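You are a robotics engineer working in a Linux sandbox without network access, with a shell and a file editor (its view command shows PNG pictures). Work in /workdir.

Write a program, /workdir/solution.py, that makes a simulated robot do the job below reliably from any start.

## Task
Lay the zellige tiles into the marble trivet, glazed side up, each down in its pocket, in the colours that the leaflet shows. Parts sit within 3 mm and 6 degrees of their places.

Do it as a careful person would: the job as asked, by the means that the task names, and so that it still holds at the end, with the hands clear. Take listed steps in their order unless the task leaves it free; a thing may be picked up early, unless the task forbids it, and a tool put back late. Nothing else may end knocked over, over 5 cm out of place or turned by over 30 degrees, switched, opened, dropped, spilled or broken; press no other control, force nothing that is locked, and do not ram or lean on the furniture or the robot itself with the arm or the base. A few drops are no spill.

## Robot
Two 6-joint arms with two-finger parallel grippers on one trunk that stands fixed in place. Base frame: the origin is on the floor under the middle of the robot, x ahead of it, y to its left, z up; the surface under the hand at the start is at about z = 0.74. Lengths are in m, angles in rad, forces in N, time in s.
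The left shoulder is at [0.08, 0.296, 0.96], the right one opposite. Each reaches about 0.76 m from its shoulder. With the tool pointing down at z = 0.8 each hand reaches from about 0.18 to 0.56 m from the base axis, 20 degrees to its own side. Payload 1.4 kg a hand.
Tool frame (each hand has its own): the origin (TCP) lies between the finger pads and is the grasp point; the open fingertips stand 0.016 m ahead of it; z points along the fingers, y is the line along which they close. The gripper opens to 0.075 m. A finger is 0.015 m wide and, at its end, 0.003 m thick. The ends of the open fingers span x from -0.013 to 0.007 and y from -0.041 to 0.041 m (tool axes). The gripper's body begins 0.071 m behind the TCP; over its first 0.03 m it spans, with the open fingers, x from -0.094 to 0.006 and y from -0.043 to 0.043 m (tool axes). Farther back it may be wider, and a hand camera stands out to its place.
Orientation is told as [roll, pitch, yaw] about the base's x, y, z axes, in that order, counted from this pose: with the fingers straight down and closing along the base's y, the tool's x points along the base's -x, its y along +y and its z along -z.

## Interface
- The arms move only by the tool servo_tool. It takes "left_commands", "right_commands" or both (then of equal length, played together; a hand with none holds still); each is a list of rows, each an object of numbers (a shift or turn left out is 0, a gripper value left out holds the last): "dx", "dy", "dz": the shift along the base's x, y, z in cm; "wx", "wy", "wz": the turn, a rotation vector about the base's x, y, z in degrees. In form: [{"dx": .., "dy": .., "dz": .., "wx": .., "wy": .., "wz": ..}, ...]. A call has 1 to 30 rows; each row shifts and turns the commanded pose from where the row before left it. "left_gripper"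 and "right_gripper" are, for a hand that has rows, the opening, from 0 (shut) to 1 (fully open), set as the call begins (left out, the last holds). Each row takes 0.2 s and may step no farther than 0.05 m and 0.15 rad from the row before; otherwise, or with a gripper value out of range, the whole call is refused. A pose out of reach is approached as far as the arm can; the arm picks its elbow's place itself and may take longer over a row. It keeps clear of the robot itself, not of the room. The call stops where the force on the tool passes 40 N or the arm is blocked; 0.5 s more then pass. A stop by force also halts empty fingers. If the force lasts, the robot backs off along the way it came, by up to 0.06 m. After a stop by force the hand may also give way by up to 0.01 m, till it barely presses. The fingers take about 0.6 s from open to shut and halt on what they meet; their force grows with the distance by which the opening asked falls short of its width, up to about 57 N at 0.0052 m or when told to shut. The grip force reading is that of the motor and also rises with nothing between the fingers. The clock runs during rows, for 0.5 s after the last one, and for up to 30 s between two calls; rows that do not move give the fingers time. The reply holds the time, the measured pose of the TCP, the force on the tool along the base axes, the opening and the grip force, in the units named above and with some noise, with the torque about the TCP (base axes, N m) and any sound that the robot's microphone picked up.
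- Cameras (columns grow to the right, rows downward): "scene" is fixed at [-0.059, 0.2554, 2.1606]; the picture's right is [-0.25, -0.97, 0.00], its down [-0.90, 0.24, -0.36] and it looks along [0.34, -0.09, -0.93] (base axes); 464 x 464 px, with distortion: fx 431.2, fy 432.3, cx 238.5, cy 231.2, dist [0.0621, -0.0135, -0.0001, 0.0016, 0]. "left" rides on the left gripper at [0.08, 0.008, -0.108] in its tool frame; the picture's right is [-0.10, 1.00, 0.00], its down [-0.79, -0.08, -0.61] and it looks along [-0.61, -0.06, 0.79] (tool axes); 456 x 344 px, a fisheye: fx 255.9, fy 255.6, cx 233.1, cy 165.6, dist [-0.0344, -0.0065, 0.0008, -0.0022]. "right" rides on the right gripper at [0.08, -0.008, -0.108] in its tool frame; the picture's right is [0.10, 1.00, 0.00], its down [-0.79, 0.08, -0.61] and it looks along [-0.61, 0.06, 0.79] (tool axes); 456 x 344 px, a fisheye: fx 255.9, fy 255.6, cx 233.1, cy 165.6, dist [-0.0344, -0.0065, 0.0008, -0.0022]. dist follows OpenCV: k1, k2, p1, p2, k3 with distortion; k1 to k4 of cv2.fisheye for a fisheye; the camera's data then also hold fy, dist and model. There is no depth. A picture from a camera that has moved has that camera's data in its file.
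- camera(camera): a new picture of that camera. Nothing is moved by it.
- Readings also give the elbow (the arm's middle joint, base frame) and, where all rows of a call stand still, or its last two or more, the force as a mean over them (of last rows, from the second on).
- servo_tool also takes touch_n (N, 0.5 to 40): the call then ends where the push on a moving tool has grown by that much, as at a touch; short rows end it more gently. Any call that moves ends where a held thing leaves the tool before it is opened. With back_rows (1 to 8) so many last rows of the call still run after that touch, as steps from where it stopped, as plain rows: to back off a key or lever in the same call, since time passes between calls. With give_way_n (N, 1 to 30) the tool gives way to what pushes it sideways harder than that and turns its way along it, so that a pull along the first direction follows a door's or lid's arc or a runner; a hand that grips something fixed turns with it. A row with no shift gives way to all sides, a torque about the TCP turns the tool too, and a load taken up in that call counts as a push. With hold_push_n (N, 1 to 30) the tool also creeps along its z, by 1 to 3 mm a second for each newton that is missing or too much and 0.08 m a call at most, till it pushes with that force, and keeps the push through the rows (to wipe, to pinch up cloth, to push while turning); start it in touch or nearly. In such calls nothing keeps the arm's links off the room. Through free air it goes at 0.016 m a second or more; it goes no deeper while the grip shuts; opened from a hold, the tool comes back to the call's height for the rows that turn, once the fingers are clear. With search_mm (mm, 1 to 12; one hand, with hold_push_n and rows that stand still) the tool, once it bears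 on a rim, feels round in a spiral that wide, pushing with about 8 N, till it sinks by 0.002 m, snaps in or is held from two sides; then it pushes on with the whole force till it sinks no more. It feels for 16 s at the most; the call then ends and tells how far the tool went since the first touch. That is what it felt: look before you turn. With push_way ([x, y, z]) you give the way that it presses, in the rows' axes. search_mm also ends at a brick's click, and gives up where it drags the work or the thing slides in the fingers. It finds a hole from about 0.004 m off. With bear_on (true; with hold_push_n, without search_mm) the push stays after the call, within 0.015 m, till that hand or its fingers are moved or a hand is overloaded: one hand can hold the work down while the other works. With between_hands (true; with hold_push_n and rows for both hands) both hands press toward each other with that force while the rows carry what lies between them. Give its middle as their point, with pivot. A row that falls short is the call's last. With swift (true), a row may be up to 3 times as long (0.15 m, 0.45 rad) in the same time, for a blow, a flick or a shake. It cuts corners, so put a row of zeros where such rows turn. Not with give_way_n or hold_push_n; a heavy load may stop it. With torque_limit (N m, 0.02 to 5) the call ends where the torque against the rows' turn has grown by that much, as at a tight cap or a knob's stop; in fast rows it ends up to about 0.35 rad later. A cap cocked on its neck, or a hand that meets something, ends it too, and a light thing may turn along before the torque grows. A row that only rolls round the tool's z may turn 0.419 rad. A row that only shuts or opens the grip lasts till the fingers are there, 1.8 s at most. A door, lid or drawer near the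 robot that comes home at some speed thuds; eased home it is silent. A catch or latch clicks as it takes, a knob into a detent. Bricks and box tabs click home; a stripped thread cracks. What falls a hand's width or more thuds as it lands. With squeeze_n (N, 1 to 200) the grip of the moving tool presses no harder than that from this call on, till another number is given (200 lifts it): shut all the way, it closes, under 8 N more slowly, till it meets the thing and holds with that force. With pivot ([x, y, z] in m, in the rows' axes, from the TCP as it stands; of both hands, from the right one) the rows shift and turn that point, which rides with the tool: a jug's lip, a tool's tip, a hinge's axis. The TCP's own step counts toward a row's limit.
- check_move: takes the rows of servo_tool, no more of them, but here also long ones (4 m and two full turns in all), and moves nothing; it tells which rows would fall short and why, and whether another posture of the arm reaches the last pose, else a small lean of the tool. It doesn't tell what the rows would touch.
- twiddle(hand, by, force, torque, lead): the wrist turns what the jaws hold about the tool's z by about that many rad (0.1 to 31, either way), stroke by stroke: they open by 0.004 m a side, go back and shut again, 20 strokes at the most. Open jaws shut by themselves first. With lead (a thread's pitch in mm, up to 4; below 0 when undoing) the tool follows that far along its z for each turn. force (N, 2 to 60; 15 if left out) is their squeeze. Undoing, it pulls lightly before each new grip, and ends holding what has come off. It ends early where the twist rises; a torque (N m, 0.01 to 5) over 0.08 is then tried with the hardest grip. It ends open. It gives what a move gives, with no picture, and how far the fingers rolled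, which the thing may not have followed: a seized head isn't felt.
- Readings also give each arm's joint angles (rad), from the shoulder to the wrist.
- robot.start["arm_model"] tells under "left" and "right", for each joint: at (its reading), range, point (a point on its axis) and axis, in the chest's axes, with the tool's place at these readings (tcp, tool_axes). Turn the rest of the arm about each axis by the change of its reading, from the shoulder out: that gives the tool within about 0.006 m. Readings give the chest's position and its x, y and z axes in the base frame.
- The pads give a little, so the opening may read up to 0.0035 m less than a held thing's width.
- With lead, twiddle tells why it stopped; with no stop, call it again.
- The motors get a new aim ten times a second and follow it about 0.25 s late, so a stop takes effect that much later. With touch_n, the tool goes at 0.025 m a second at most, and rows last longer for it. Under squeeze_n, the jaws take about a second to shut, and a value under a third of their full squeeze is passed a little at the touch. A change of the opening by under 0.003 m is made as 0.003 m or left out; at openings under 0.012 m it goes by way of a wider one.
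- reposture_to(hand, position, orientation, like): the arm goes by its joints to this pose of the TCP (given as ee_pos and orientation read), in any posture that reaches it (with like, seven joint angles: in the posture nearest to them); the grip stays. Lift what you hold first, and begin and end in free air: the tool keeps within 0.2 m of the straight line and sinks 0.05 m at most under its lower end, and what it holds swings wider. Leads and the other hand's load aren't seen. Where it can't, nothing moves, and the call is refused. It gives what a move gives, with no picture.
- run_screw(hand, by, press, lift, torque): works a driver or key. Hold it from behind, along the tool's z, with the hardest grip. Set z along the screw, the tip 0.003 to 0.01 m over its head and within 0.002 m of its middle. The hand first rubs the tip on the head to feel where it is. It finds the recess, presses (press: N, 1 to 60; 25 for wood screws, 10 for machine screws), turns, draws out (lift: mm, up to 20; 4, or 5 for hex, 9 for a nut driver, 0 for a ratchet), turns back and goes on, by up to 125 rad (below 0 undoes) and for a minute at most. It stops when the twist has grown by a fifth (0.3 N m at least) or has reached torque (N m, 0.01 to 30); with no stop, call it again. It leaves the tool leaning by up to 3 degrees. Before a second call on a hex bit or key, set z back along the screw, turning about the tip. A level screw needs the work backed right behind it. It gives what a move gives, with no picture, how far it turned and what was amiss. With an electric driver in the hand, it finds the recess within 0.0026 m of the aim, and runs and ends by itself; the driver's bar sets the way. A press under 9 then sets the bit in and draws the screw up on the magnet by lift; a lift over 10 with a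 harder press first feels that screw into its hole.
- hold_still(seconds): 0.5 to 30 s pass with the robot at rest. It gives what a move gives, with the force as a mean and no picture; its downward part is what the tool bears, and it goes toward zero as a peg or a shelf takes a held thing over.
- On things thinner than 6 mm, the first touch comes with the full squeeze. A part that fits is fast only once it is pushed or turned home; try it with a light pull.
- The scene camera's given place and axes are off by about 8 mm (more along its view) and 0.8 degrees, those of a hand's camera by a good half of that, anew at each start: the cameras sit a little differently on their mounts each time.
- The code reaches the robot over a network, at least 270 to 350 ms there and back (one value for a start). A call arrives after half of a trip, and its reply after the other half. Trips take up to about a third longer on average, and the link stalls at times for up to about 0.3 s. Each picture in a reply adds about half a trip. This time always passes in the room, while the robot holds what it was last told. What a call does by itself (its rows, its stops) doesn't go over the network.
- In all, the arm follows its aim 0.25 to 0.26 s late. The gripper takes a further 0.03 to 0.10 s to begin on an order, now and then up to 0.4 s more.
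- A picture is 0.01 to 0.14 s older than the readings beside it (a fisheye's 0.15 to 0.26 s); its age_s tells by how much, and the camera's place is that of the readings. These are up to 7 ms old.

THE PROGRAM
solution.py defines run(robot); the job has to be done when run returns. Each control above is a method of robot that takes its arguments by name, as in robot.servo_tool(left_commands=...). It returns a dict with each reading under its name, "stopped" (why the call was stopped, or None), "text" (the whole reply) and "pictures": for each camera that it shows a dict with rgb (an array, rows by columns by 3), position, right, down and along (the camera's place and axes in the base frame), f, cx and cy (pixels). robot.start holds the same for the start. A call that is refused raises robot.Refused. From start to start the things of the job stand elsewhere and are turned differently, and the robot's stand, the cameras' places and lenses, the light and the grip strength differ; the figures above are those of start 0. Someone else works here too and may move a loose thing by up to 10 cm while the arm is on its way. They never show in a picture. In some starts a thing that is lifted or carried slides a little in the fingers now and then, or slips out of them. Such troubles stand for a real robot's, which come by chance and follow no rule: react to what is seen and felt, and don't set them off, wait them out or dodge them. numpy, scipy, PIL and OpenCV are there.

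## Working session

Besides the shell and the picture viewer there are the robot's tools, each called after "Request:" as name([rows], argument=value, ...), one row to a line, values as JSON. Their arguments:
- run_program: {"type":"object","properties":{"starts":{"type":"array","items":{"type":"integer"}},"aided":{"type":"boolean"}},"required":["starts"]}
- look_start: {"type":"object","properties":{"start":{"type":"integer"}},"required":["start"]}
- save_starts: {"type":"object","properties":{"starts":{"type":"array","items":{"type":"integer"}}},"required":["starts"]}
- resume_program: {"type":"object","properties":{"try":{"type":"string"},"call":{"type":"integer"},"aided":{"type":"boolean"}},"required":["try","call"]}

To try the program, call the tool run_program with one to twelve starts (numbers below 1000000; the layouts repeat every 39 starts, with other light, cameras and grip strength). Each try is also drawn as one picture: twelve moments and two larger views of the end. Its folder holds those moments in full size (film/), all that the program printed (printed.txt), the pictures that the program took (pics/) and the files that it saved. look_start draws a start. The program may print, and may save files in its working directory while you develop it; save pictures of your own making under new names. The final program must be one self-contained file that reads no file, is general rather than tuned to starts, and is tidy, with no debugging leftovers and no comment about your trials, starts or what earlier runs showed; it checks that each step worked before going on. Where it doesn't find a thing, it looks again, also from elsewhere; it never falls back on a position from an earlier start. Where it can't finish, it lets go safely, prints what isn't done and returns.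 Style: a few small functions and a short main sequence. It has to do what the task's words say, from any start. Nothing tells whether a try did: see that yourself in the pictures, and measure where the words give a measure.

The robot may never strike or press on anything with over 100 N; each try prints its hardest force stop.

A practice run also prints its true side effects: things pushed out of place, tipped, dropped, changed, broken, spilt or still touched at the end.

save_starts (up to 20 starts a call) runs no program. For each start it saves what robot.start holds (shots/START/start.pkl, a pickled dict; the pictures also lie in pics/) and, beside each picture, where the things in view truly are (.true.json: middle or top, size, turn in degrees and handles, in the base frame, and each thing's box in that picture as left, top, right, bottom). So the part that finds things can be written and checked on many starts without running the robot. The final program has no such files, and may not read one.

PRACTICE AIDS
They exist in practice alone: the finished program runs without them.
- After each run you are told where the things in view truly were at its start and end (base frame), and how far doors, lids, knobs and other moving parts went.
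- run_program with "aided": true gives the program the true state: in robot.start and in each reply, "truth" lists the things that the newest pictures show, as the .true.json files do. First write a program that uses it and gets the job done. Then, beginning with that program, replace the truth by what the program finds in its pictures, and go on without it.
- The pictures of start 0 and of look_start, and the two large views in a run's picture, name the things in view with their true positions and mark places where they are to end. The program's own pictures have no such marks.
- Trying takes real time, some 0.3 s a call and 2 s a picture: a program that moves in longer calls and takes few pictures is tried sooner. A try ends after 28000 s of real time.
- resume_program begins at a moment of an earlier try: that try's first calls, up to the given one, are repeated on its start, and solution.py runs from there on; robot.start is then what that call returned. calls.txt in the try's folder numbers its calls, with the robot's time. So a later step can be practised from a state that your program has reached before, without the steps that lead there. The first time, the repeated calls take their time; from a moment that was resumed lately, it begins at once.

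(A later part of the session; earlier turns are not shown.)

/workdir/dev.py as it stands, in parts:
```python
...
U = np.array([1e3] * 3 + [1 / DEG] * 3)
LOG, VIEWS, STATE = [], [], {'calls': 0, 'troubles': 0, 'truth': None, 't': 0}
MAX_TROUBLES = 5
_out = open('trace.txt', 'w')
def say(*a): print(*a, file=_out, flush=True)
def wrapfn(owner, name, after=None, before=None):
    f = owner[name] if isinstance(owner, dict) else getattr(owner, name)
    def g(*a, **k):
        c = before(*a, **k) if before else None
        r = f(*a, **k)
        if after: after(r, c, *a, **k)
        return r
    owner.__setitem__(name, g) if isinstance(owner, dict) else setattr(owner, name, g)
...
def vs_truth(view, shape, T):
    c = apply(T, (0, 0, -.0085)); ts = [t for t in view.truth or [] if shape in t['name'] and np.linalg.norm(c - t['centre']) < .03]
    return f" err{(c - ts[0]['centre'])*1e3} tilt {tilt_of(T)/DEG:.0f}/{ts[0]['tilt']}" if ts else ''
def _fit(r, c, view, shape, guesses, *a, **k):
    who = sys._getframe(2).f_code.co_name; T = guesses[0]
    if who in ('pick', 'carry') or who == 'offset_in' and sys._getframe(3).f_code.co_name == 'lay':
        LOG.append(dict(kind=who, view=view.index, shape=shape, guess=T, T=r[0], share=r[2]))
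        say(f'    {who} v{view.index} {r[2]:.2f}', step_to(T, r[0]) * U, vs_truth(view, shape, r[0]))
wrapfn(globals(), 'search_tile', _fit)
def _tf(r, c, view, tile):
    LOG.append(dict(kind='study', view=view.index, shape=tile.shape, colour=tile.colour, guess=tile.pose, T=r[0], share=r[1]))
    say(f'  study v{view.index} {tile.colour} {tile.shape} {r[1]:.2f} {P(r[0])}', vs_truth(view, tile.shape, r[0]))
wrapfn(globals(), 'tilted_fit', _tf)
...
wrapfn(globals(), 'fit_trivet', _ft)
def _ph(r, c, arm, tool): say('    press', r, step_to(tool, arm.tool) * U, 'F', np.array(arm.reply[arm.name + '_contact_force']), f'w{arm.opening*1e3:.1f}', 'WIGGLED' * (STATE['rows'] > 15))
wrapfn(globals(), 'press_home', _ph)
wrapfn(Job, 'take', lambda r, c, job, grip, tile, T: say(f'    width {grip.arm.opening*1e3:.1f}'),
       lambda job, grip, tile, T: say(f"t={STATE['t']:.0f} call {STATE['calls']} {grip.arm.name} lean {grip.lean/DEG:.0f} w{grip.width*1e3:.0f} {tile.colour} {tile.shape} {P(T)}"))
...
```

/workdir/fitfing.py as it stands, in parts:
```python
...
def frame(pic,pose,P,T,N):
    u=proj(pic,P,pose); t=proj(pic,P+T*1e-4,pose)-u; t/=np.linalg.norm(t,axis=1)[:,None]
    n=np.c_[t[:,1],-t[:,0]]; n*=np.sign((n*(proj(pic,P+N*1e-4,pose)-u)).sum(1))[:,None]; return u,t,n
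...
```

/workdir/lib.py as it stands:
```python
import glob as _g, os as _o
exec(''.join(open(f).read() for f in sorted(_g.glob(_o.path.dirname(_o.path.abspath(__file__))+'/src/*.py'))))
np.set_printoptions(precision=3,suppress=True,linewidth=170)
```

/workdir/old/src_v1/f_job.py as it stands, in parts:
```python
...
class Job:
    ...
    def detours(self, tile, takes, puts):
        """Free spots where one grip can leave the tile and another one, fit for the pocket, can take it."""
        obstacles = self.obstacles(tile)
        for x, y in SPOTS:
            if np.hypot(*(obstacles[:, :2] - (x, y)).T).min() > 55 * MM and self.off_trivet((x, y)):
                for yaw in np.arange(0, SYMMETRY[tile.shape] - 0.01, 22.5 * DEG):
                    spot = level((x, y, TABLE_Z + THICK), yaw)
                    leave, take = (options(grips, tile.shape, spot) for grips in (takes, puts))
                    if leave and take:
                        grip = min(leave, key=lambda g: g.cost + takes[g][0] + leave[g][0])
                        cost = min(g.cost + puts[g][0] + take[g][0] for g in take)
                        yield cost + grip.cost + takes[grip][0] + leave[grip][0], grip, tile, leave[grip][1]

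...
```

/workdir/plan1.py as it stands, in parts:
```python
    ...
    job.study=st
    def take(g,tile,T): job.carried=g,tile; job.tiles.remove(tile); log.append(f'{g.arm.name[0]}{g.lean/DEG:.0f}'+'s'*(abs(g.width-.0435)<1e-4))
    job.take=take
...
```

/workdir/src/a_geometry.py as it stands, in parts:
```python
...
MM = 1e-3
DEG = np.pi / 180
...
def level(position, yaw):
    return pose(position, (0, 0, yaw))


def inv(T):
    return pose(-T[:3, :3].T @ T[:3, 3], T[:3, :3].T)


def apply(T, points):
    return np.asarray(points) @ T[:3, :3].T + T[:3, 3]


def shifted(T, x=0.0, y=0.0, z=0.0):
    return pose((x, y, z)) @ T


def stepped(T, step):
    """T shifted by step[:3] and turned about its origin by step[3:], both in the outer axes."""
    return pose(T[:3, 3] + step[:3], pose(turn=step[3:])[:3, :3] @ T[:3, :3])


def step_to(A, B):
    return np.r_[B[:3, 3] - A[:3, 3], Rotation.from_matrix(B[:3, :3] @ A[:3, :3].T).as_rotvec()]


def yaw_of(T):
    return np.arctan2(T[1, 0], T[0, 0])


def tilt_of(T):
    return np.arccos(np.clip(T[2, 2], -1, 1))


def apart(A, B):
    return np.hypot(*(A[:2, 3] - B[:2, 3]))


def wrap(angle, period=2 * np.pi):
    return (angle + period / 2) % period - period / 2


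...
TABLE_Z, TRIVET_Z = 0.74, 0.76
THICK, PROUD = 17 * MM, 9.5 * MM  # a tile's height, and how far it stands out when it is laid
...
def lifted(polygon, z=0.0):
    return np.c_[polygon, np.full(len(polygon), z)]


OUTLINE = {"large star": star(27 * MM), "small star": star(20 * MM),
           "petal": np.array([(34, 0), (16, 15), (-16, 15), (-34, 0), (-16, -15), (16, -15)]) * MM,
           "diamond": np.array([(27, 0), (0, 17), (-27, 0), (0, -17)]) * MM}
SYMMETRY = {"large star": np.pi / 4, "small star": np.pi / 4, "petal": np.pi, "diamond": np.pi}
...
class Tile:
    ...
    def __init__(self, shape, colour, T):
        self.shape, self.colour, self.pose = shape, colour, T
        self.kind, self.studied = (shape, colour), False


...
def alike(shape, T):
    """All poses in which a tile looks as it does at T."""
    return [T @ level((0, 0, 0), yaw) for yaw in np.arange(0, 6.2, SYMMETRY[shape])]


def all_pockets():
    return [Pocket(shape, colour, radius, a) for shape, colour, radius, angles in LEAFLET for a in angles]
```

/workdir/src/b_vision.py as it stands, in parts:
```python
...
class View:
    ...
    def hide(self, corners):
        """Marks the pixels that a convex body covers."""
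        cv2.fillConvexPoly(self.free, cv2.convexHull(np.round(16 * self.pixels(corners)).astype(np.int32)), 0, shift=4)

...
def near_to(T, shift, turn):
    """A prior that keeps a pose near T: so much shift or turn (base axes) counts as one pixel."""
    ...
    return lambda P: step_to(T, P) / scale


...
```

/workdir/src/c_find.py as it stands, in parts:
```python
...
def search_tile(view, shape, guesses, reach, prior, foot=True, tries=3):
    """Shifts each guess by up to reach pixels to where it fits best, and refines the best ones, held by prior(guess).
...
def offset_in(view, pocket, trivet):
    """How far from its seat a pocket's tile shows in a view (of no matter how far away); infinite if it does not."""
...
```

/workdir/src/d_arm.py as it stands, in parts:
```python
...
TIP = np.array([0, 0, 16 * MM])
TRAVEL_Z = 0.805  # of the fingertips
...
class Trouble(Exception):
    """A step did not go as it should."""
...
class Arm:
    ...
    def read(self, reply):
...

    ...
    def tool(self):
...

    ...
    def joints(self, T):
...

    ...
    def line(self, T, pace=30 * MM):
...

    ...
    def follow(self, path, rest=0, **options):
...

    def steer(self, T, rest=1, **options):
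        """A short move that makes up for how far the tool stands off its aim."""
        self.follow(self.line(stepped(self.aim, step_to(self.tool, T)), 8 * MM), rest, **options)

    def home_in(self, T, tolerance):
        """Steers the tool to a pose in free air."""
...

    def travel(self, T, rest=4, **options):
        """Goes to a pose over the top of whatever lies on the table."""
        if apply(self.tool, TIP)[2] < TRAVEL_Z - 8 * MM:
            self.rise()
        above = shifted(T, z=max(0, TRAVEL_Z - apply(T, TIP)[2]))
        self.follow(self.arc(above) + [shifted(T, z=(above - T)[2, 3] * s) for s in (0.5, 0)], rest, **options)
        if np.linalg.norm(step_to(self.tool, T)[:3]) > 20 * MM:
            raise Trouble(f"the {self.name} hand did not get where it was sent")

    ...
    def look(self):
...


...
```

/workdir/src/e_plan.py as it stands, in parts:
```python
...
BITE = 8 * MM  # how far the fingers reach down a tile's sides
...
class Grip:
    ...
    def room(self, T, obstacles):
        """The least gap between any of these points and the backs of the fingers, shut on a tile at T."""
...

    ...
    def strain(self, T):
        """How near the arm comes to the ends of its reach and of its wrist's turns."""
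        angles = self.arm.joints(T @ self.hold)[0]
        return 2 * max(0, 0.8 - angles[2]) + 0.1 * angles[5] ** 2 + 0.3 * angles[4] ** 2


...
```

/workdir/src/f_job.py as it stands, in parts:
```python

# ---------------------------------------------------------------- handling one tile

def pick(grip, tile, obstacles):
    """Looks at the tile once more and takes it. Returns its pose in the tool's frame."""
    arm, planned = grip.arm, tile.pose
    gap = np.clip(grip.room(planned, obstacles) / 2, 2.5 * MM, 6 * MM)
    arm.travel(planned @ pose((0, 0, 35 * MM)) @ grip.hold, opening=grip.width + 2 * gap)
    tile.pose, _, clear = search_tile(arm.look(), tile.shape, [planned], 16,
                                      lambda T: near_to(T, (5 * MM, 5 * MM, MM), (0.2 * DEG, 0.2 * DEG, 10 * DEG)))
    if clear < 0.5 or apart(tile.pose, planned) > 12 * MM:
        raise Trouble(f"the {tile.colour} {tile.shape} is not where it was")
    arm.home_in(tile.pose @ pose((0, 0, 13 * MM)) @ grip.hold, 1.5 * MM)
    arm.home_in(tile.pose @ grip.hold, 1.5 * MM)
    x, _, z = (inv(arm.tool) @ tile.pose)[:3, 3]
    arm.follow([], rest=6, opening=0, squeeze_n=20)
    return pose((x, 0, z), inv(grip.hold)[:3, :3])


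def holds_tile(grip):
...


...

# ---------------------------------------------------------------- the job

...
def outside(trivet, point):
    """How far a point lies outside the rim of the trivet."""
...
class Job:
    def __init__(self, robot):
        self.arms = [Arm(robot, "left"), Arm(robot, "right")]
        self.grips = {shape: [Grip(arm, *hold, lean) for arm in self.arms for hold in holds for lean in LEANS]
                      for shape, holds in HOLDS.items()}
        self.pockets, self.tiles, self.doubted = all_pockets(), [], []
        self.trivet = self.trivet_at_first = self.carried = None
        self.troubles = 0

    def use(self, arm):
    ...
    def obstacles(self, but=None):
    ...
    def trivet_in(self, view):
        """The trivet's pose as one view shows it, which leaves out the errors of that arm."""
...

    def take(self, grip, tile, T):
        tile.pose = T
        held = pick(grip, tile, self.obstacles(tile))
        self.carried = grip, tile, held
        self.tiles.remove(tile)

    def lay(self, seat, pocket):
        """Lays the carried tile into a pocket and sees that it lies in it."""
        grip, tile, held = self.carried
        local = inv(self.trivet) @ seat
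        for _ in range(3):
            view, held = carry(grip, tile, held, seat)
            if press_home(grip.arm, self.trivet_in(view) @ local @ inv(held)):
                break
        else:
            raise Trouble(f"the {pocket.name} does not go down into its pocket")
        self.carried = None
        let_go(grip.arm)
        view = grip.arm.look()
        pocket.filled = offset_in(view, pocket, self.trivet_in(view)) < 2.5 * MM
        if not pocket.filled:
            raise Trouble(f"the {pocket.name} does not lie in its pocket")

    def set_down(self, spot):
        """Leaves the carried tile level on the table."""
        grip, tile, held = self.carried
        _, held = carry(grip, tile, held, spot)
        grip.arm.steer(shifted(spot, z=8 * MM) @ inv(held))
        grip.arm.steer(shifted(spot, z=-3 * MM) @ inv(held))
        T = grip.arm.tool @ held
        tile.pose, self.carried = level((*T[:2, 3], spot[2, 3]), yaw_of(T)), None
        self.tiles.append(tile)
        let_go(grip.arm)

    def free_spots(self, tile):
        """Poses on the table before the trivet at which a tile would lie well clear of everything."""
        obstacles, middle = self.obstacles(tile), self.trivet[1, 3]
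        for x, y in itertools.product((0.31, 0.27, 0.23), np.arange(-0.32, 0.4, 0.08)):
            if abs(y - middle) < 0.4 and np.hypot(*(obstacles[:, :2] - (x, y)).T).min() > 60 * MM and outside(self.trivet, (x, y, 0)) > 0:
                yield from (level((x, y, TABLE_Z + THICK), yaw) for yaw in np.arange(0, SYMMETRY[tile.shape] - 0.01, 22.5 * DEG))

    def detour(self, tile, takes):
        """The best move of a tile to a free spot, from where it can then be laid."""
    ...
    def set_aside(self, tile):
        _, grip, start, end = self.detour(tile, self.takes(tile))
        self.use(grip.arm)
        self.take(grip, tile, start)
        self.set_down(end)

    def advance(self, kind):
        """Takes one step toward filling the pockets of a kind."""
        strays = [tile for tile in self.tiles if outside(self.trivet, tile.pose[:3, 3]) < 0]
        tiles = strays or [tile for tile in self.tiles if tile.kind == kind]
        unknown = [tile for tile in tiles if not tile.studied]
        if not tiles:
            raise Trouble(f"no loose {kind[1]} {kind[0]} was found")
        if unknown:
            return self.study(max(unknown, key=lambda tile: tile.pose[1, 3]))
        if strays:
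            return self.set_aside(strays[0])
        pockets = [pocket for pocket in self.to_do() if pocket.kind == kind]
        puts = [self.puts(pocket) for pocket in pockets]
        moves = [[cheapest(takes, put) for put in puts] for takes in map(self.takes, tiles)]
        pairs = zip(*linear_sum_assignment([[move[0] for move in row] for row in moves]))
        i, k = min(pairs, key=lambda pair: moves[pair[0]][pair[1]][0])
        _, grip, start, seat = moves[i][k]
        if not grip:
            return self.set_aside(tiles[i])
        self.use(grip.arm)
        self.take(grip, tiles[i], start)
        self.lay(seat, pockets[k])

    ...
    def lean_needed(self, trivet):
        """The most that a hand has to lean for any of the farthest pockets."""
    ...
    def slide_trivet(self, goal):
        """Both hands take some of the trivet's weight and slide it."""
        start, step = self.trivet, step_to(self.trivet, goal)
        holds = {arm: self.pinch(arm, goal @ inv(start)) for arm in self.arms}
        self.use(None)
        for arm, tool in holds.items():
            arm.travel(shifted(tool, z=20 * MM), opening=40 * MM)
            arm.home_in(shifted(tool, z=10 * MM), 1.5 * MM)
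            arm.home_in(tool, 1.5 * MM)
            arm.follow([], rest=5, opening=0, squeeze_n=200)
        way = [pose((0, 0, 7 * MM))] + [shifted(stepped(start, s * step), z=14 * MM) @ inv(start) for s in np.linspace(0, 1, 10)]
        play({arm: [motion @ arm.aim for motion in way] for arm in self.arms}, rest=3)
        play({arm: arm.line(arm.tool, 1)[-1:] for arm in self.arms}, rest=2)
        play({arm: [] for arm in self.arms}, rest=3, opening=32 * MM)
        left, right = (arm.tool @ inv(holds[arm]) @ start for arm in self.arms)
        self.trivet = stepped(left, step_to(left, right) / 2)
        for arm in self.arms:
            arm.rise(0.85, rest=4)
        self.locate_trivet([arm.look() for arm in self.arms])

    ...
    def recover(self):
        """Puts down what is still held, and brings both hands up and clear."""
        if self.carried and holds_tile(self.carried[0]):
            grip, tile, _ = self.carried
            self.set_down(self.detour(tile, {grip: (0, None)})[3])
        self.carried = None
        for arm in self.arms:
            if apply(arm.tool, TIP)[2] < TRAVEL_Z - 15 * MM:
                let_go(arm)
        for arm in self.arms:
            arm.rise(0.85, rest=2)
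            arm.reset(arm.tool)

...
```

```bash
cd /workdir && python3 - <<'E'
p='src/d_arm.py'; s=open(p).read()
a=s.index('    def steer(self'); b=s.index('    def travel(self')
s=s[:a]+'''    def aim_for(self, T):
        """The aim that makes up for how far the tool stands off its present one."""
        return stepped(self.aim, step_to(self.tool, T))

    def steer(self, T, rest=1, **options):
        self.follow(self.line(self.aim_for(T), 6 * MM), rest, **options)

    def approach(self, T):
        """Bobs up and comes down to a pose: on a like way the joints' friction acts alike."""
        aim = self.aim_for(T)
        self.follow([shifted(aim, z=height * MM) for height in (10, 16, 16, 12, 8, 4, 0)], rest=1)

    def push_down(self, force=6):
        """Sinks till the tool bears on something."""
        self.follow([], rest=10, hold_push_n=force, push_way=[0, 0, -1])
        self.told[2, 3] = self.reading[2, 3] - force * 0.6 * MM

    def rise(self, height=TRAVEL_Z, **options):
        """Goes straight up till the fingertips are at that height."""
        aim = self.aim
        self.follow(self.line(shifted(aim, z=max(0, height - apply(aim, TIP)[2])), 15 * MM), **options)

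'''+s[b:]
open(p,'w').write(s)

p='src/e_plan.py'; s=open(p).read()
s=s.replace("return 2 * max(0, 0.8 - angles[2])","return 4 * max(0, 0.9 - angles[2])")
open(p,'w').write(s)

p='src/f_job.py'; s=open(p).read()
a=s.index('def pick('); b=s.index('# ---------------------------------------------------------------- the job')
s=s[:a]+'''def line_up(arm, locate, tolerance):
    """Moves the tool to a pose in free air, which locate finds anew in each picture."""
    for attempt in range(8):
        goal = locate(arm.look())
        miss = step_to(goal, arm.tool)
        if np.hypot(*miss[:2]) + 20 * MM * abs(miss[5]) < tolerance + attempt * 0.1 * MM and abs(miss[2]) < 4 * MM:
            return
        arm.approach(goal)


def feel_top(grip, tile):
    """Touches a level tile with the shut fingers, for its height."""
    touch = tile.pose @ pose((0, 0, BITE)) @ grip.hold
    grip.arm.travel(shifted(touch, z=22 * MM), rest=2, opening=0)
    grip.arm.steer(shifted(touch, z=8 * MM))
    grip.arm.push_down()
    higher = grip.arm.tool[2, 3] - touch[2, 3]
    if abs(higher) > 9 * MM:
        raise Trouble(f"the {tile.name} is not felt where it was")
    tile.pose = shifted(tile.pose, z=higher)


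def pick(grip, tile, obstacles):
    """Feels for the tile, lines the fingers up with it and shuts them on it."""
    arm, lies_level = grip.arm, tilt_of(tile.pose) < 5 * DEG
    gap = np.clip(grip.room(tile.pose, obstacles) / 2, 3 * MM, 6 * MM)
    above = pose((0, 0, BITE + 6 * MM)) @ grip.hold
    if lies_level:
        feel_top(grip, tile)
        arm.rise(tile.pose[2, 3] + 20 * MM)
    else:
        arm.travel(shifted(tile.pose @ above, z=20 * MM))
    arm.follow([], rest=2, opening=grip.width + 2 * gap)
    arm.approach(tile.pose @ above)
    planned = tile.pose
    prior = near_to(planned, (5 * MM, 5 * MM, (0.25 if lies_level else 3) * MM), (0.2 * DEG, 0.2 * DEG, 10 * DEG))

    def locate(view):
        tile.pose, _, clear = search_tile(view, tile.shape, [tile.pose], 16, lambda T: prior)
        if clear < 0.45 or apart(tile.pose, planned) > 14 * MM:
            raise Trouble(f"the {tile.name} is not seen where it was")
        return tile.pose @ above

    line_up(arm, locate, min(gap / 2, 2.5 * MM))
    down = -tile.pose[:3, 2] * ((inv(tile.pose) @ arm.tool)[2, 3] - grip.hold[2, 3])
    arm.follow(arm.line(shifted(arm.aim, *down), 4 * MM), rest=1)
    if (inv(tile.pose) @ arm.tool)[2, 3] > grip.hold[2, 3] + 2 * MM:
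        arm.steer(tile.pose @ grip.hold)
    if (inv(tile.pose) @ arm.tool)[2, 3] > grip.hold[2, 3] + 4 * MM:
        raise Trouble(f"the fingers do not get down beside the {tile.name}")
    load = Load(grip, tile)
    arm.follow([], rest=6, opening=0, squeeze_n=45)
    return load


class Load:
    """A tile between the fingers; held is its pose in the tool's frame."""

    def __init__(self, grip, tile):
        self.grip, self.arm, self.tile = grip, grip.arm, tile
        x, _, z = (inv(self.arm.tool) @ tile.pose)[:3, 3]
        self.held = pose((x, 0, z), inv(grip.hold)[:3, :3])

    @property
    def pose(self):
        return self.arm.tool @ self.held

    def is_held(self):
        return -4.5 * MM < self.arm.opening - self.grip.width < 1.5 * MM

    def see(self, view):
        """Finds how the tile sits in the fingers, at its known distance from the camera, and hides it in the view."""
        if not self.is_held():
            raise Trouble(f"the {self.arm.name} hand does not hold the {self.tile.name}")
        shape, before, to_tool = self.tile.shape, self.pose, inv(self.arm.tool)
        ray = (before - view.camera)[:3, 3]

        def prior(T):
            moved = step_to(self.held, to_tool @ T) / (4 * MM, 0.5 * MM, 4 * MM, 0.2 * DEG, DEG, 0.2 * DEG)
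            return np.r_[moved, (T - before)[:3, 3] @ ray / np.linalg.norm(ray) / (0.15 * MM)]

        T, _, clear = search_tile(view, shape, [before], 12, lambda T: prior)
        if clear > 0.4:
            self.held = to_tool @ T
        view.hide(apply(self.pose, np.concatenate([lifted(1.1 * OUTLINE[shape], z) for z in (0, -THICK)])))

    def carry_over(self, goal):
        self.arm.travel(shifted(goal, z=26 * MM) @ inv(self.held), rest=2)
        self.arm.approach(shifted(goal, z=HOVER + 2 * MM) @ inv(self.held))

    def insert(self, seat_in):
        """Lowers the tile into the seat that seat_in finds in a view. Returns whether it went in."""
        def locate(view):
            self.see(view)
            return shifted(seat_in(view), z=HOVER) @ inv(self.held)

        line_up(self.arm, locate, 0.9 * MM)
        self.arm.push_down()
        view = self.arm.look()
        seat = shifted(locate(view) @ self.held, z=-HOVER)
        miss, ray = (self.pose - seat)[:3, 3], (seat - view.camera)[:3, 3]
        if np.linalg.norm(np.cross(miss, ray)) < 2.2 * MM * np.linalg.norm(ray) and miss[2] < 4 * MM:
            return True
        if miss[2] > 4.5 * MM:  # it stands on the marble, which tells its distance from the camera
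            farther = ray / ray[2] * np.clip(THICK - PROUD - miss[2], -3 * MM, 3 * MM)
            self.held = inv(self.arm.tool) @ shifted(self.pose, *farther)
        return False


def let_go(arm):
    arm.follow([shifted(arm.aim, z=3 * MM)], rest=3, opening=arm.opening + 8 * MM)
    arm.rise(rest=3)


'''+s[b:]
s=s.replace('''# ---------------------------------------------------------------- handling one tile
''','''# ---------------------------------------------------------------- handling one tile

HOVER = 11 * MM  # over its seat, a tile is then just clear of the marble

''')
a=s.index('    def take(self'); b=s.index('    def free_spots')
s=s[:a]+'''    def take(self, grip, tile, T):
        self.use(grip.arm)
        tile.pose = T
        self.load = pick(grip, tile, self.obstacles(tile))
        self.tiles.remove(tile)
        if tilt_of(T) < 5 * DEG and outside(self.trivet, T[:3, 3]) > 0:
            self.places.append(tile.pose[:3, 3])

    def lay(self, seat, pocket):
        """Lays the held tile into a pocket and sees that it lies in it."""
        arm, local = self.load.arm, inv(self.trivet) @ seat
        for _ in range(5):
            self.load.carry_over(seat)
            if self.load.insert(lambda view: self.trivet_in(view) @ local):
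                break
        else:
            raise Trouble(f"the {pocket.name} does not go down into its pocket")
        self.load = None
        let_go(arm)
        view = arm.look()
        pocket.filled = offset_in(view, pocket, self.trivet_in(view)) < 3.5 * MM
        if not pocket.filled:
            raise Trouble(f"the {pocket.name} does not lie in its pocket")

    def set_down(self, spot):
        """Leaves the held tile level at a free spot."""
        load = self.load
        load.carry_over(spot)
        load.see(load.arm.look())
        load.arm.steer(shifted(spot, z=7 * MM) @ inv(load.held))
        load.arm.push_down()
        load.tile.pose, self.load = level(load.pose[:3, 3], yaw_of(load.pose)), None
        self.tiles.append(load.tile)
        let_go(load.arm)

'''+s[b:]
s=s.replace('''        obstacles, middle = self.obstacles(tile), self.trivet[1, 3]
        for x, y in itertools.product((0.31, 0.27, 0.23), np.arange(-0.32, 0.4, 0.08)):
            if abs(y - middle) < 0.4 and np.hypot(*(obstacles[:, :2] - (x, y)).T).min() > 60 * MM and outside(self.trivet, (x, y, 0)) > 0:
                yield from (level((x, y, TABLE_Z + THICK), yaw) for yaw in np.arange(0, SYMMETRY[tile.shape] - 0.01, 22.5 * DEG))
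''','''        obstacles = self.obstacles(tile)
        before = itertools.product((0.31, 0.27, 0.23), self.trivet[1, 3] + np.arange(-0.32, 0.33, 0.08), [TABLE_Z + THICK])
        for spot in [*before, *self.places]:
            if np.hypot(*(obstacles - spot)[:, :2].T).min() > 55 * MM and outside(self.trivet, spot) > 0:
                yield from (level(spot, yaw) for yaw in np.arange(0, SYMMETRY[tile.shape] - 0.01, 22.5 * DEG))
''')
s=s.replace('"""Poses on the table before the trivet at which a tile would lie well clear of everything."""','"""Poses before the trivet, or where tiles have lain, at which a tile would be well clear of everything."""')
s=s.replace('''        self.use(grip.arm)
        self.take(grip, tile, start)''','''        self.take(grip, tile, start)''').replace('''        self.use(grip.arm)
        self.take(grip, tiles[i], start)''','''        self.take(grip, tiles[i], start)''')
s=s.replace("self.pockets, self.tiles, self.doubted = all_pockets(), [], []","self.pockets, self.tiles, self.doubted, self.places = all_pockets(), [], [], []")
s=s.replace("self.trivet_at_first = self.carried = None","self.trivet_at_first = self.load = None")
s=s.replace('''            arm.home_in(shifted(tool, z=10 * MM), 1.5 * MM)
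            arm.home_in(tool, 1.5 * MM)
''','''            for height in (12 * MM, 12 * MM):
                arm.approach(shifted(tool, z=height))
            arm.steer(tool)
''')
s=s.replace('''        if self.carried and holds_tile(self.carried[0]):
            grip, tile, _ = self.carried
            self.set_down(self.detour(tile, {grip: (0, None)})[3])
        self.carried = None
''','''        if self.load and self.load.is_held():
            self.set_down(self.detour(self.load.tile, {self.load.grip: (0, None)})[3])
        self.load = None
''')
s=s.replace("{tile.colour} {tile.shape}","{tile.name}")
open(p,'w').write(s)
p='src/a_geometry.py'; s=open(p).read()
s=s.replace("self.kind, self.studied = (shape, colour), False","self.kind, self.name, self.studied = (shape, colour), f\"{colour} {shape}\", False")
open(p,'w').write(s)

p='dev.py'; s=open(p).read()
a=s.index('def _fit('); b=s.index("wrapfn(globals(), 'search_tile'")
s=s[:a]+'''def _fit(r, c, view, shape, guesses, *a, **k):
    who = sys._getframe(2).f_code.co_name; T = guesses[0]
    if who in ('locate', 'see') or who == 'offset_in' and sys._getframe(3).f_code.co_name == 'lay':
        LOG.append(dict(kind=who, view=view.index, shape=shape, guess=T, T=r[0], share=r[2]))
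        say(f'    {who} v{view.index} {r[2]:.2f}', step_to(T, r[0]) * U, vs_truth(view, shape, r[0]))
'''+s[b:]
a=s.index('def _ph('); b=s.index("wrapfn(Job, 'take'")
s=s[:a]+'''def _lu(arm, locate, tol):
    misses = []
    def loc(view):
        g = locate(view); misses.append(step_to(g, arm.tool)[[0, 1, 2, 5]] * U[[0, 1, 2, 5]]); return g
    _line_up(arm, loc, tol); say('   lined', len(misses), f'el{arm.joints(arm.tool)[0][2]:.2f}', *misses)
_line_up, line_up = line_up, _lu
def _ins(load, seat_in):
    seats = []
    def f(view): seats.append(seat_in(view)); return seats[-1]
    r = _insert(load, f); say('   insert', r, step_to(seats[-1], load.pose) * U, 'F', np.array(load.arm.reply[load.arm.name + '_contact_force']), f'w{load.arm.opening*1e3:.1f}')
    return r
_insert, Load.insert = Load.insert, _ins
wrapfn(globals(), 'feel_top', lambda r, c, grip, tile: say('   felt', f'{(tile.pose[2, 3] - c) * 1e3:.1f}', 'F', grip.arm.reply[grip.arm.name + '_contact_force'][2]), lambda grip, tile: tile.pose[2, 3])
'''+s[b:]
s=s.replace("say(f'    width {grip.arm.opening*1e3:.1f}')","say(f'   width {grip.arm.opening*1e3:.1f} held', step_to(inv(grip.hold), job.load.held)[:3] * 1e3)")
s=s.replace("MAX_TROUBLES = 5","MAX_TROUBLES = 6")
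open('dev.py','w').write(s)
s=open('plan1.py').read()
s=s.replace("job.carried=g,tile; job.tiles.remove(tile);","job.carried=g,tile; job.tiles.remove(tile); job.places.append(tile.pose[:3,3]);")
open('plan1.py','w').write(s)
E
sh mk.sh; timeout 550 python3 plan1.py 2>&1 | cut -c1-260
```

```text
016_start28 19 2s 6s l27 r10 l10 r20 l40 l10 r10 r20 l34 l10 r10 l20 r27 l10 r10 r20 l34 r10 r34 0
017_start0 19 2s 8s l10 l20 l10 r20 r10>(0.23,-0.03) l20 l10 r27 l34 r10>(0.23,-0.03) l10 l10 r20 l27 r27 l10 l20 r20 r10>(0.27,-0.03) l27 l20 r20 0
017_start11 19 2s 8s l20 l10 r10 l27 r34 l10 r20 r20 l27 r10 l10 r20 l34 l10 r10 l20 r34 r20 r10>(0.31,0.03) l10 0
017_start14 19 2s 8s l20 l10 r10 l27 r34 r20 l10 r20 l27 r10 l10 r20 l34 r10 l10 l20 r34 r20 r10>(0.31,0.03) l10 0
017_start21 19 2s 42s SLIDE22 l20 l10 r27 l34 l20s>(0.31,-0.13) l34 l10 l34 r20s>(0.27,0.03) l0 r20s>(0.27,-0.05) l34 l10 r20 l34 l40 l10 r20 l27 r10>(0.23,-0.05) l40 r20 r10>(0.31,-0.05) r10>(0.31,-0.05) r10>(0.31,-0.05) r10>(0.31,-0.05) r10>(0.31,-0.05) r10>
017_start30 19 2s 9s l27 r20 r10 l20 l34 l20 r20s>(0.33,-0.38) r10 l20s>(0.31,0.14) r20 r27s>(0.31,0.06) r20 l10 l20 r20 r20 l10 r10 r27 l34 r10 r34 0
017_start31 19 2s 6s l27 r10 l20 r27 l40 r10 l20 r27 l34 r10 l10 l20 r34 l10 r10 r27 l40 r10 r27 0
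017_start37 19 2s 7s l20 r10 l10 l27 r34 r20 l10 r20 l27 r10 l10 r20 l34 l10 r10 l20 r34 r20 r10>(0.31,0.03) l10 0
017_start38 19 2s 9s l10 l10 l20 r20 r10>(0.23,-0.03) l20 l10 r27 l34 r10>(0.23,-0.03) l10 l10 r20 l27 r27 l10 l20 r20 r10>(0.27,-0.03) l27 l20 r20 0
```

```bash
cd /workdir && cat > plan2.py <<'E'
from off import *
import glob,json
class R: 
    start=pickle.load(open('shots/0/start.pkl','rb')); Refused=Exception
job=Job(R)
for s in range(39):
    f=glob.glob(f'shots/{s}/**/*scene.true.json',recursive=True)
    if not f: print(s,'none'); continue
    tr=json.load(open(f[0])); tr=tr if isinstance(tr,list) else tr.get('things',tr)
    t=[t for t in tr if 'trivet' in t['name']][0]
    W=level(np.array(t['centre'])+(0,0,.01),t['yaw']*DEG)
    out=[]
    for dx,turn in [(0,0),(-43,0),(-43,11),(-43,-11),(-43,22),(-43,-22)]:
        job.trivet=stepped(W,np.array([dx*MM,0,0,0,0,turn*DEG])); out.append(round(job.lean_needed(job.trivet)/DEG))
    print(s,np.round(W[:2,3]*1e3),round(wrap(yaw_of(W),np.pi)/DEG),out,'tilts',[(x['name'][:4],x.get('tilt')) for x in tr if x.get('tilt',0)>3])
E
python3 plan2.py
```

```text
0 [510. 130.] -78 [27, 20, 20, 20, 27, 20] tilts []
1 [560.  80.] -78 [45, 34, 34, 34, 34, 34] tilts [('peta', 16)]
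2 [510.  30.] -78 [34, 27, 27, 27, 27, 27] tilts []
3 [510.  30.] -78 [34, 27, 27, 27, 27, 27] tilts []
4 [560.  30.] -78 [45, 34, 40, 34, 40, 40] tilts [('peta', 12)]
5 [510.  30.] -78 [34, 27, 27, 27, 27, 27] tilts []
6 [476. 110.] 14 [27, 20, 10, 20, 10, 27] tilts [('peta', 12), ('peta', 9)]
7 [550.  97.] -3 [180, 40, 40, 40, 34, 45] tilts []
8 [510. -20.] -78 [40, 27, 27, 27, 27, 27] tilts [('peta', 13)]
9 [493.  15.] 1 [45, 34, 34, 34, 27, 34] tilts []
10 [560. -20.] -78 [45, 40, 34, 34, 34, 34] tilts [('diam', 10), ('peta', 8)]
11 [510.  30.] -78 [34, 27, 27, 27, 27, 27] tilts [('peta', 15), ('diam', 19)]
12 [560. 130.] -78 [40, 27, 34, 27, 34, 27] tilts []
13 [510.  30.] -78 [34, 27, 27, 27, 27, 27] tilts [('peta', 16)]
14 [510.  30.] -78 [34, 27, 27, 27, 27, 27] tilts [('peta', 22)]
15 [515. -87.] -11 [40, 27, 34, 27, 34, 27] tilts []
16 [510.  80.] -78 [34, 27, 27, 20, 20, 20] tilts [('peta', 12)]
17 [510.  30.] -78 [34, 27, 27, 27, 27, 27] tilts [('peta', 15)]
18 [560. -20.] -78 [45, 40, 34, 34, 34, 34] tilts []
19 [560. -20.] -78 [45, 40, 34, 34, 34, 34] tilts []
20 [510.  30.] -78 [34, 27, 27, 27, 27, 27] tilts [('peta', 14)]
21 [601. 114.] -5 [180, 180, 180, 180, 45, 180] tilts [('peta', 11), ('diam', 24)]
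22 [560.  30.] -78 [45, 34, 40, 34, 40, 40] tilts []
23 [510.  80.] -78 [34, 27, 27, 20, 20, 20] tilts []
24 [559.  35.] -2 [180, 45, 45, 180, 40, 45] tilts []
25 [403.  34.] -2 [27, 20, 0, 20, 0, 0] tilts [('peta', 20), ('peta', 10)]
26 [510.  30.] -78 [34, 27, 27, 27, 27, 27] tilts [('peta', 9)]
27 [560. -20.] -78 [45, 40, 34, 34, 34, 34] tilts []
28 [478. -75.] 4 [34, 27, 27, 27, 34, 20] tilts [('peta', 36)]
29 [510. -70.] -78 [34, 27, 27, 27, 27, 27] tilts []
30 [490. -98.] -9 [34, 27, 27, 20, 27, 20] tilts [('peta', 11), ('peta', 14)]
31 [510. -70.] -78 [34, 27, 27, 27, 27, 27] tilts [('diam', 25)]
32 [508.  11.] 1 [45, 40, 34, 40, 34, 34] tilts [('diam', 21)]
33 [430.  16.] 3 [27, 20, 20, 27, 0, 20] tilts [('peta', 9)]
34 [464.   3.] -12 [34, 27, 34, 20, 27, 20] tilts [('diam', 14)]
35 [560.  30.] -78 [45, 34, 40, 34, 40, 40] tilts [('peta', 16)]
36 [459. -59.] -5 [34, 20, 27, 20, 27, 20] tilts []
37 [510.  30.] -78 [34, 27, 27, 27, 27, 27] tilts [('diam', 90)]
38 [510. 130.] -78 [27, 20, 20, 20, 27, 20] tilts [('peta', 12), ('peta', 14)]
```

Request:
run_program(starts=[3,0,11,28,30,10], aided=true)

```text
start 3: the program ran to its end; ended at 1577 s after 684 calls; force stops 0; side effects: none; picture: runs/023_start3/film.png
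truly, at the start (base frame, m): marble trivet middle [0.51, 0.03, 0.75], turned -78.0 degrees; large star tile middle [0.468, 0.383, 0.756], turned 166.0 degrees; petal tile middle [0.399, 0.517, 0.756], turned 133.0 degrees; diamond tile middle [0.366, 0.425, 0.756], turned 31.0 degrees; petal tile middle [0.533, 0.5, 0.756], turned -90.0 degrees; diamond tile middle [0.533, -0.34, 0.756], turned -87.0 degrees; petal tile middle [0.278, 0.362, 0.748], turned 70.0 degrees; diamond tile middle [0.465, -0.24, 0.756], turned -87.0 degrees; petal tile middle [0.533, 0.3, 0.756], turned -93.0 degrees; diamond tile middle [0.479, 0.476, 0.756], turned -85.0 degrees; petal tile middle [0.465, -0.34, 0.756], turned -93.0 degrees; diamond tile middle [0.444, -0.463, 0.756], turned -176.0 degrees; petal tile middle [0.533, -0.24, 0.756], turned -90.0 degrees; diamond tile middle [0.428, 0.282, 0.756], turned -28.0 degrees; petal tile middle [0.295, -0.275, 0.748], turned 114.0 degrees; diamond tile middle [0.533, 0.4, 0.756], turned -87.0 degrees
truly, at the end (base frame, m): marble trivet middle [0.51, 0.03, 0.75], turned -78.0 degrees; large star tile middle [0.51, 0.029, 0.761], turned 147.0 degrees; petal tile middle [0.473, 0.082, 0.761], turned 125.0 degrees; diamond tile middle [0.49, 0.126, 0.761], turned -78.0 degrees; petal tile middle [0.573, 0.019, 0.761], turned 169.0 degrees; diamond tile middle [0.457, -0.053, 0.761], turned -123.0 degrees; petal tile middle [0.547, -0.024, 0.761], turned -55.0 degrees; diamond tile middle [0.531, -0.067, 0.761], turned -78.0 degrees; petal tile middle [0.522, 0.093, 0.761], turned -100.0 degrees; diamond tile middle [0.564, 0.114, 0.761], turned -124.0 degrees; petal tile middle [0.563, 0.066, 0.761], turned 34.0 degrees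; diamond tile middle [0.412, 0.009, 0.761], turned -168.0 degrees; petal tile middle [0.446, 0.041, 0.761], turned 169.0 degrees; diamond tile middle [0.427, 0.084, 0.761], turned -33.0 degrees; petal tile middle [0.457, -0.006, 0.761], turned -146.0 degrees; diamond tile middle [0.608, 0.05, 0.761], turned -168.0 degrees
Not laid: nothing

start 0: the program ran to its end; ended at 1120 s after 456 calls; force stops 0; side effects: none; picture: runs/023_start0/film.png
truly, at the start (base frame, m): marble trivet middle [0.51, 0.13, 0.75], turned -78.0 degrees; large star tile middle [0.465, 0.511, 0.756], turned 96.0 degrees; petal tile middle [0.373, 0.588, 0.756], turned -47.0 degrees; diamond tile middle [0.412, 0.413, 0.756], turned -95.0 degrees; petal tile middle [0.533, 0.6, 0.756], turned -90.0 degrees; diamond tile middle [0.533, -0.24, 0.756], turned -87.0 degrees; petal tile middle [0.296, 0.409, 0.748], turned 50.0 degrees; diamond tile middle [0.465, -0.14, 0.756], turned -87.0 degrees; petal tile middle [0.533, 0.4, 0.756], turned -93.0 degrees; diamond tile middle [0.465, 0.6, 0.756], turned -87.0 degrees; petal tile middle [0.465, -0.24, 0.756], turned -93.0 degrees; diamond tile middle [0.465, -0.34, 0.756], turned -90.0 degrees; petal tile middle [0.533, -0.14, 0.756], turned -90.0 degrees; diamond tile middle [0.465, 0.4, 0.756], turned -90.0 degrees; petal tile middle [0.301, -0.182, 0.748], turned -171.0 degrees; diamond tile middle [0.533, 0.5, 0.756], turned -87.0 degrees
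truly, at the end (base frame, m): marble trivet middle [0.51, 0.13, 0.75], turned -78.0 degrees; large star tile middle [0.51, 0.13, 0.761], turned 58.0 degrees; petal tile middle [0.474, 0.183, 0.761], turned -56.0 degrees; diamond tile middle [0.412, 0.413, 0.756], turned -95.0 degrees; petal tile middle [0.533, 0.6, 0.756], turned -90.0 degrees; diamond tile middle [0.533, -0.24, 0.756], turned -87.0 degrees; petal tile middle [0.547, 0.076, 0.761], turned -56.0 degrees; diamond tile middle [0.465, -0.14, 0.756], turned -87.0 degrees; petal tile middle [0.533, 0.4, 0.756], turned -93.0 degrees; diamond tile middle [0.465, 0.6, 0.756], turned -87.0 degrees; petal tile middle [0.465, -0.24, 0.756], turned -93.0 degrees; diamond tile middle [0.465, -0.34, 0.756], turned -90.0 degrees; petal tile middle [0.533, -0.14, 0.756], turned -90.0 degrees; diamond tile middle [0.465, 0.4, 0.756], turned -90.0 degrees; petal tile middle [0.301, -0.182, 0.748], turned -171.0 degrees; diamond tile middle [0.533, 0.5, 0.756], turned -87.0 degrees
Looking again: the fingers do not get down beside the blue petal
Looking again: the blue petal is not felt where it was
Looking again: the fingers do not get down beside the blue petal
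Looking again: the fingers do not get down beside the blue petal
Looking again: the blue petal is not felt where it was
Looking again: the fingers do not get down beside the blue petal
n _ti
    if STATE['troubles'] > MAX_TROUBLES: raise RuntimeError('too many troubles')
                                         ^^^^^^^^^^^^^^^^^^^^^^^^^^^^^^^^^^^^^^^
RuntimeError: too many troubles

start 11: the program ran to its end; ended at 1089 s after 418 calls; force stops 0; side effects: none; picture: runs/023_start11/film.png
truly, at the start (base frame, m): marble trivet middle [0.51, 0.03, 0.75], turned -78.0 degrees; large star tile middle [0.465, 0.4, 0.756], turned -93.0 degrees; petal tile middle [0.363, 0.492, 0.756], turned -180.0 degrees; diamond tile middle [0.348, 0.386, 0.752], turned -131.0 degrees; petal tile middle [0.533, 0.5, 0.756], turned -90.0 degrees; diamond tile middle [0.533, -0.34, 0.756], turned -87.0 degrees; petal tile middle [0.299, 0.306, 0.748], turned -152.0 degrees; diamond tile middle [0.465, -0.24, 0.756], turned -87.0 degrees; petal tile middle [0.533, 0.3, 0.756], turned -93.0 degrees; diamond tile middle [0.439, 0.493, 0.756], turned 75.0 degrees; petal tile middle [0.457, -0.32, 0.756], turned -59.0 degrees; diamond tile middle [0.468, -0.472, 0.756], turned 131.0 degrees; petal tile middle [0.533, -0.24, 0.756], turned -90.0 degrees; diamond tile middle [0.446, 0.282, 0.756], turned 25.0 degrees; petal tile middle [0.317, -0.248, 0.748], turned -51.0 degrees; diamond tile middle [0.533, 0.4, 0.756], turned -87.0 degrees
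truly, at the end (base frame, m): marble trivet middle [0.51, 0.03, 0.75], turned -78.0 degrees; large star tile middle [0.51, 0.03, 0.761], turned -168.0 degrees; petal tile middle [0.473, 0.083, 0.761], turned 124.0 degrees; diamond tile middle [0.348, 0.386, 0.752], turned -131.0 degrees; petal tile middle [0.533, 0.5, 0.756], turned -90.0 degrees; diamond tile middle [0.533, -0.34, 0.756], turned -87.0 degrees; petal tile middle [0.299, 0.306, 0.748], turned -152.0 degrees; diamond tile middle [0.465, -0.24, 0.756], turned -87.0 degrees; petal tile middle [0.533, 0.3, 0.756], turned -93.0 degrees; diamond tile middle [0.439, 0.493, 0.756], turned 75.0 degrees; petal tile middle [0.457, -0.007, 0.761], turned 35.0 degrees; diamond tile middle [0.468, -0.472, 0.756], turned 131.0 degrees; petal tile middle [0.533, -0.24, 0.756], turned -90.0 degrees; diamond tile middle [0.446, 0.282, 0.756], turned 25.0 degrees; petal tile middle [0.546, -0.023, 0.761], turned -56.0 degrees; diamond tile middle [0.533, 0.4, 0.756], turned -87.0 degrees
Looking again: the blue petal is not seen where it was
Looking again: the blue petal is not felt where it was
Looking again: the blue petal is not felt where it was
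Looking again: the blue petal is not felt where it was
Looking again: the blue petal is not felt where it was
Looking again: the blue petal is not felt where it was
n _ti
    if STATE['troubles'] > MAX_TROUBLES: raise RuntimeError('too many troubles')
                                         ^^^^^^^^^^^^^^^^^^^^^^^^^^^^^^^^^^^^^^^
RuntimeError: too many troubles

start 28: the program ran to its end; ended at 2309 s after 1027 calls; force stops 0; side effects: zel lozenge4 is still touched; picture: runs/023_start28/film.png
truly, at the start (base frame, m): marble trivet middle [0.478, -0.075, 0.75], turned 4.0 degrees; large star tile middle [0.465, 0.3, 0.756], turned -93.0 degrees; petal tile middle [0.36, 0.364, 0.754], turned -90.0 degrees; diamond tile middle [0.3, 0.249, 0.748], turned -97.0 degrees; petal tile middle [0.533, 0.4, 0.756], turned -90.0 degrees; diamond tile middle [0.533, -0.44, 0.756], turned -87.0 degrees; petal tile middle [0.397, 0.2, 0.756], turned -87.0 degrees; diamond tile middle [0.48, -0.335, 0.756], turned 105.0 degrees; petal tile middle [0.533, 0.2, 0.756], turned -93.0 degrees; diamond tile middle [0.441, 0.395, 0.756], turned -177.0 degrees; petal tile middle [0.465, -0.44, 0.756], turned -93.0 degrees; diamond tile middle [0.456, -0.57, 0.756], turned 107.0 degrees; petal tile middle [0.533, -0.34, 0.756], turned -90.0 degrees; diamond tile middle [0.465, 0.2, 0.756], turned -90.0 degrees; petal tile middle [0.299, -0.375, 0.748], turned -3.0 degrees; diamond tile middle [0.486, 0.11, 0.748], turned -176.0 degrees
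truly, at the end (base frame, m): marble trivet middle [0.478, -0.075, 0.75], turned 4.0 degrees; large star tile middle [0.478, -0.076, 0.761], turned -176.0 degrees; petal tile middle [0.45, -0.018, 0.761], turned 116.0 degrees; diamond tile middle [0.471, 0.023, 0.761], turned -86.0 degrees; petal tile middle [0.417, -0.054, 0.761], turned 161.0 degrees; diamond tile middle [0.412, -0.15, 0.761], turned 49.0 degrees; petal tile middle [0.507, -0.133, 0.761], turned -63.0 degrees; diamond tile middle [0.485, -0.174, 0.761], turned 93.0 degrees; petal tile middle [0.539, -0.096, 0.761], turned -19.0 degrees; diamond tile middle [0.513, -0.565, 0.756], turned -178.0 degrees; petal tile middle [0.535, -0.046, 0.761], turned 26.0 degrees; diamond tile middle [0.573, -0.066, 0.769], turned -176.0 degrees; petal tile middle [0.457, -0.135, 0.761], turned 71.0 degrees; diamond tile middle [0.404, -0.009, 0.761], turned -41.0 degrees; petal tile middle [0.421, -0.104, 0.761], turned 26.0 degrees; diamond tile middle [0.379, -0.082, 0.761], turned -176.0 degrees
Looking again: the trivet is not where it was
Looking again: the trivet is not where it was
Looking again: the trivet is not where it was
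Looking again: the yellow diamond is not where it seemed to be
Looking again: the black diamond is not where it seemed to be
Looking again: the trivet is not where it was
n _ti
    if STATE['troubles'] > MAX_TROUBLES: raise RuntimeError('too many troubles')
                                         ^^^^^^^^^^^^^^^^^^^^^^^^^^^^^^^^^^^^^^^
RuntimeError: too many troubles

start 30: the program ran to its end; ended at 528 s after 178 calls; force stops 0; side effects: none; picture: runs/023_start30/film.png
truly, at the start (base frame, m): marble trivet middle [0.49, -0.098, 0.75], turned -9.0 degrees; large star tile middle [0.3, 0.224, 0.748], turned -170.0 degrees; petal tile middle [0.404, 0.42, 0.754], turned -3.0 degrees; diamond tile middle [0.336, 0.308, 0.748], turned 122.0 degrees; petal tile middle [0.583, 0.4, 0.756], turned -90.0 degrees; diamond tile middle [0.573, -0.435, 0.756], turned 5.0 degrees; petal tile middle [0.447, 0.2, 0.756], turned -87.0 degrees; diamond tile middle [0.503, -0.361, 0.756], turned 1.0 degrees; petal tile middle [0.524, 0.129, 0.753], turned 36.0 degrees; diamond tile middle [0.5, 0.409, 0.756], turned -57.0 degrees; petal tile middle [0.507, -0.452, 0.756], turned -90.0 degrees; diamond tile middle [0.515, -0.54, 0.756], turned -90.0 degrees; petal tile middle [0.583, -0.34, 0.756], turned -90.0 degrees; diamond tile middle [0.525, 0.21, 0.756], turned 60.0 degrees; petal tile middle [0.343, -0.379, 0.748], turned -171.0 degrees; diamond tile middle [0.566, 0.313, 0.756], turned -20.0 degrees
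truly, at the end (base frame, m): marble trivet middle [0.49, -0.098, 0.75], turned -9.0 degrees; large star tile middle [0.3, 0.224, 0.748], turned -170.0 degrees; petal tile middle [0.404, 0.42, 0.754], turned -3.0 degrees; diamond tile middle [0.336, 0.308, 0.748], turned 122.0 degrees; petal tile middle [0.583, 0.4, 0.756], turned -90.0 degrees; diamond tile middle [0.573, -0.435, 0.756], turned 5.0 degrees; petal tile middle [0.447, 0.2, 0.756], turned -87.0 degrees; diamond tile middle [0.503, -0.361, 0.756], turned 1.0 degrees; petal tile middle [0.524, 0.129, 0.753], turned 36.0 degrees; diamond tile middle [0.5, 0.409, 0.756], turned -57.0 degrees; petal tile middle [0.507, -0.452, 0.756], turned -90.0 degrees; petal tile middle [0.583, -0.34, 0.756], turned -90.0 degrees; diamond tile middle [0.525, 0.21, 0.756], turned 60.0 degrees; petal tile middle [0.343, -0.379, 0.748], turned -171.0 degrees; diamond tile middle [0.566, 0.313, 0.756], turned -20.0 degrees; petal tile middle [0.583, -0.54, 0.756], turned -93.0 degrees
Looking again: the right hand did not get where it was sent
Looking again: the right hand did not get where it was sent
Looking again: the right hand did not get where it was sent
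Looking again: the right hand did not get where it was sent
Looking again: the right hand did not get where it was sent
Looking again: the right hand did not get where it was sent
n _ti
    if STATE['troubles'] > MAX_TROUBLES: raise RuntimeError('too many troubles')
                                         ^^^^^^^^^^^^^^^^^^^^^^^^^^^^^^^^^^^^^^^
RuntimeError: too many troubles

start 10: the program ran to its end; ended at 2334 s after 1003 calls; force stops 0; side effects: none; picture: runs/023_start10/film.png
truly, at the start (base frame, m): marble trivet middle [0.56, -0.02, 0.75], turned -78.0 degrees; large star tile middle [0.515, 0.35, 0.756], turned -93.0 degrees; petal tile middle [0.426, 0.46, 0.756], turned 152.0 degrees; diamond tile middle [0.393, 0.346, 0.753], turned 1.0 degrees; petal tile middle [0.583, 0.45, 0.756], turned -90.0 degrees; diamond tile middle [0.583, -0.39, 0.756], turned -87.0 degrees; petal tile middle [0.385, 0.264, 0.752], turned 178.0 degrees; diamond tile middle [0.515, -0.29, 0.756], turned -87.0 degrees; petal tile middle [0.583, 0.25, 0.756], turned -93.0 degrees; diamond tile middle [0.515, 0.45, 0.756], turned -87.0 degrees; petal tile middle [0.515, -0.39, 0.756], turned -93.0 degrees; diamond tile middle [0.512, -0.47, 0.756], turned 158.0 degrees; petal tile middle [0.583, -0.29, 0.756], turned -90.0 degrees; diamond tile middle [0.515, 0.25, 0.756], turned -90.0 degrees; petal tile middle [0.343, -0.354, 0.748], turned 15.0 degrees; diamond tile middle [0.583, 0.35, 0.756], turned -87.0 degrees
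truly, at the end (base frame, m): marble trivet middle [0.522, -0.019, 0.75], turned -68.0 degrees; large star tile middle [0.522, -0.02, 0.761], turned -158.0 degrees; petal tile middle [0.478, 0.026, 0.761], turned 135.0 degrees; diamond tile middle [0.485, 0.072, 0.761], turned -68.0 degrees; petal tile middle [0.458, -0.019, 0.761], turned 180.0 degrees; diamond tile middle [0.612, -0.058, 0.761], turned -23.0 degrees; petal tile middle [0.568, -0.066, 0.761], turned 135.0 degrees; diamond tile middle [0.429, -0.057, 0.761], turned 22.0 degrees; petal tile middle [0.521, -0.084, 0.761], turned -91.0 degrees; diamond tile middle [0.43, 0.019, 0.761], turned 157.0 degrees; petal tile middle [0.476, -0.065, 0.761], turned 45.0 degrees; diamond tile middle [0.559, -0.11, 0.761], turned 112.0 degrees; petal tile middle [0.586, -0.02, 0.761], turned -1.0 degrees; diamond tile middle [0.561, 0.071, 0.761], turned -113.0 degrees; petal tile middle [0.569, 0.026, 0.761], turned 45.0 degrees; diamond tile middle [0.614, 0.017, 0.761], turned -158.0 degrees
Looking again: the blue petal is not seen where it was
Looking again: the blue petal is not felt where it was
Looking again: the green petal is not seen where it was
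Looking again: the green petal is not seen where it was
Looking again: servo_tool was refused: row 1 steps farther than a row can; nothing moved
Not laid: nothing
```

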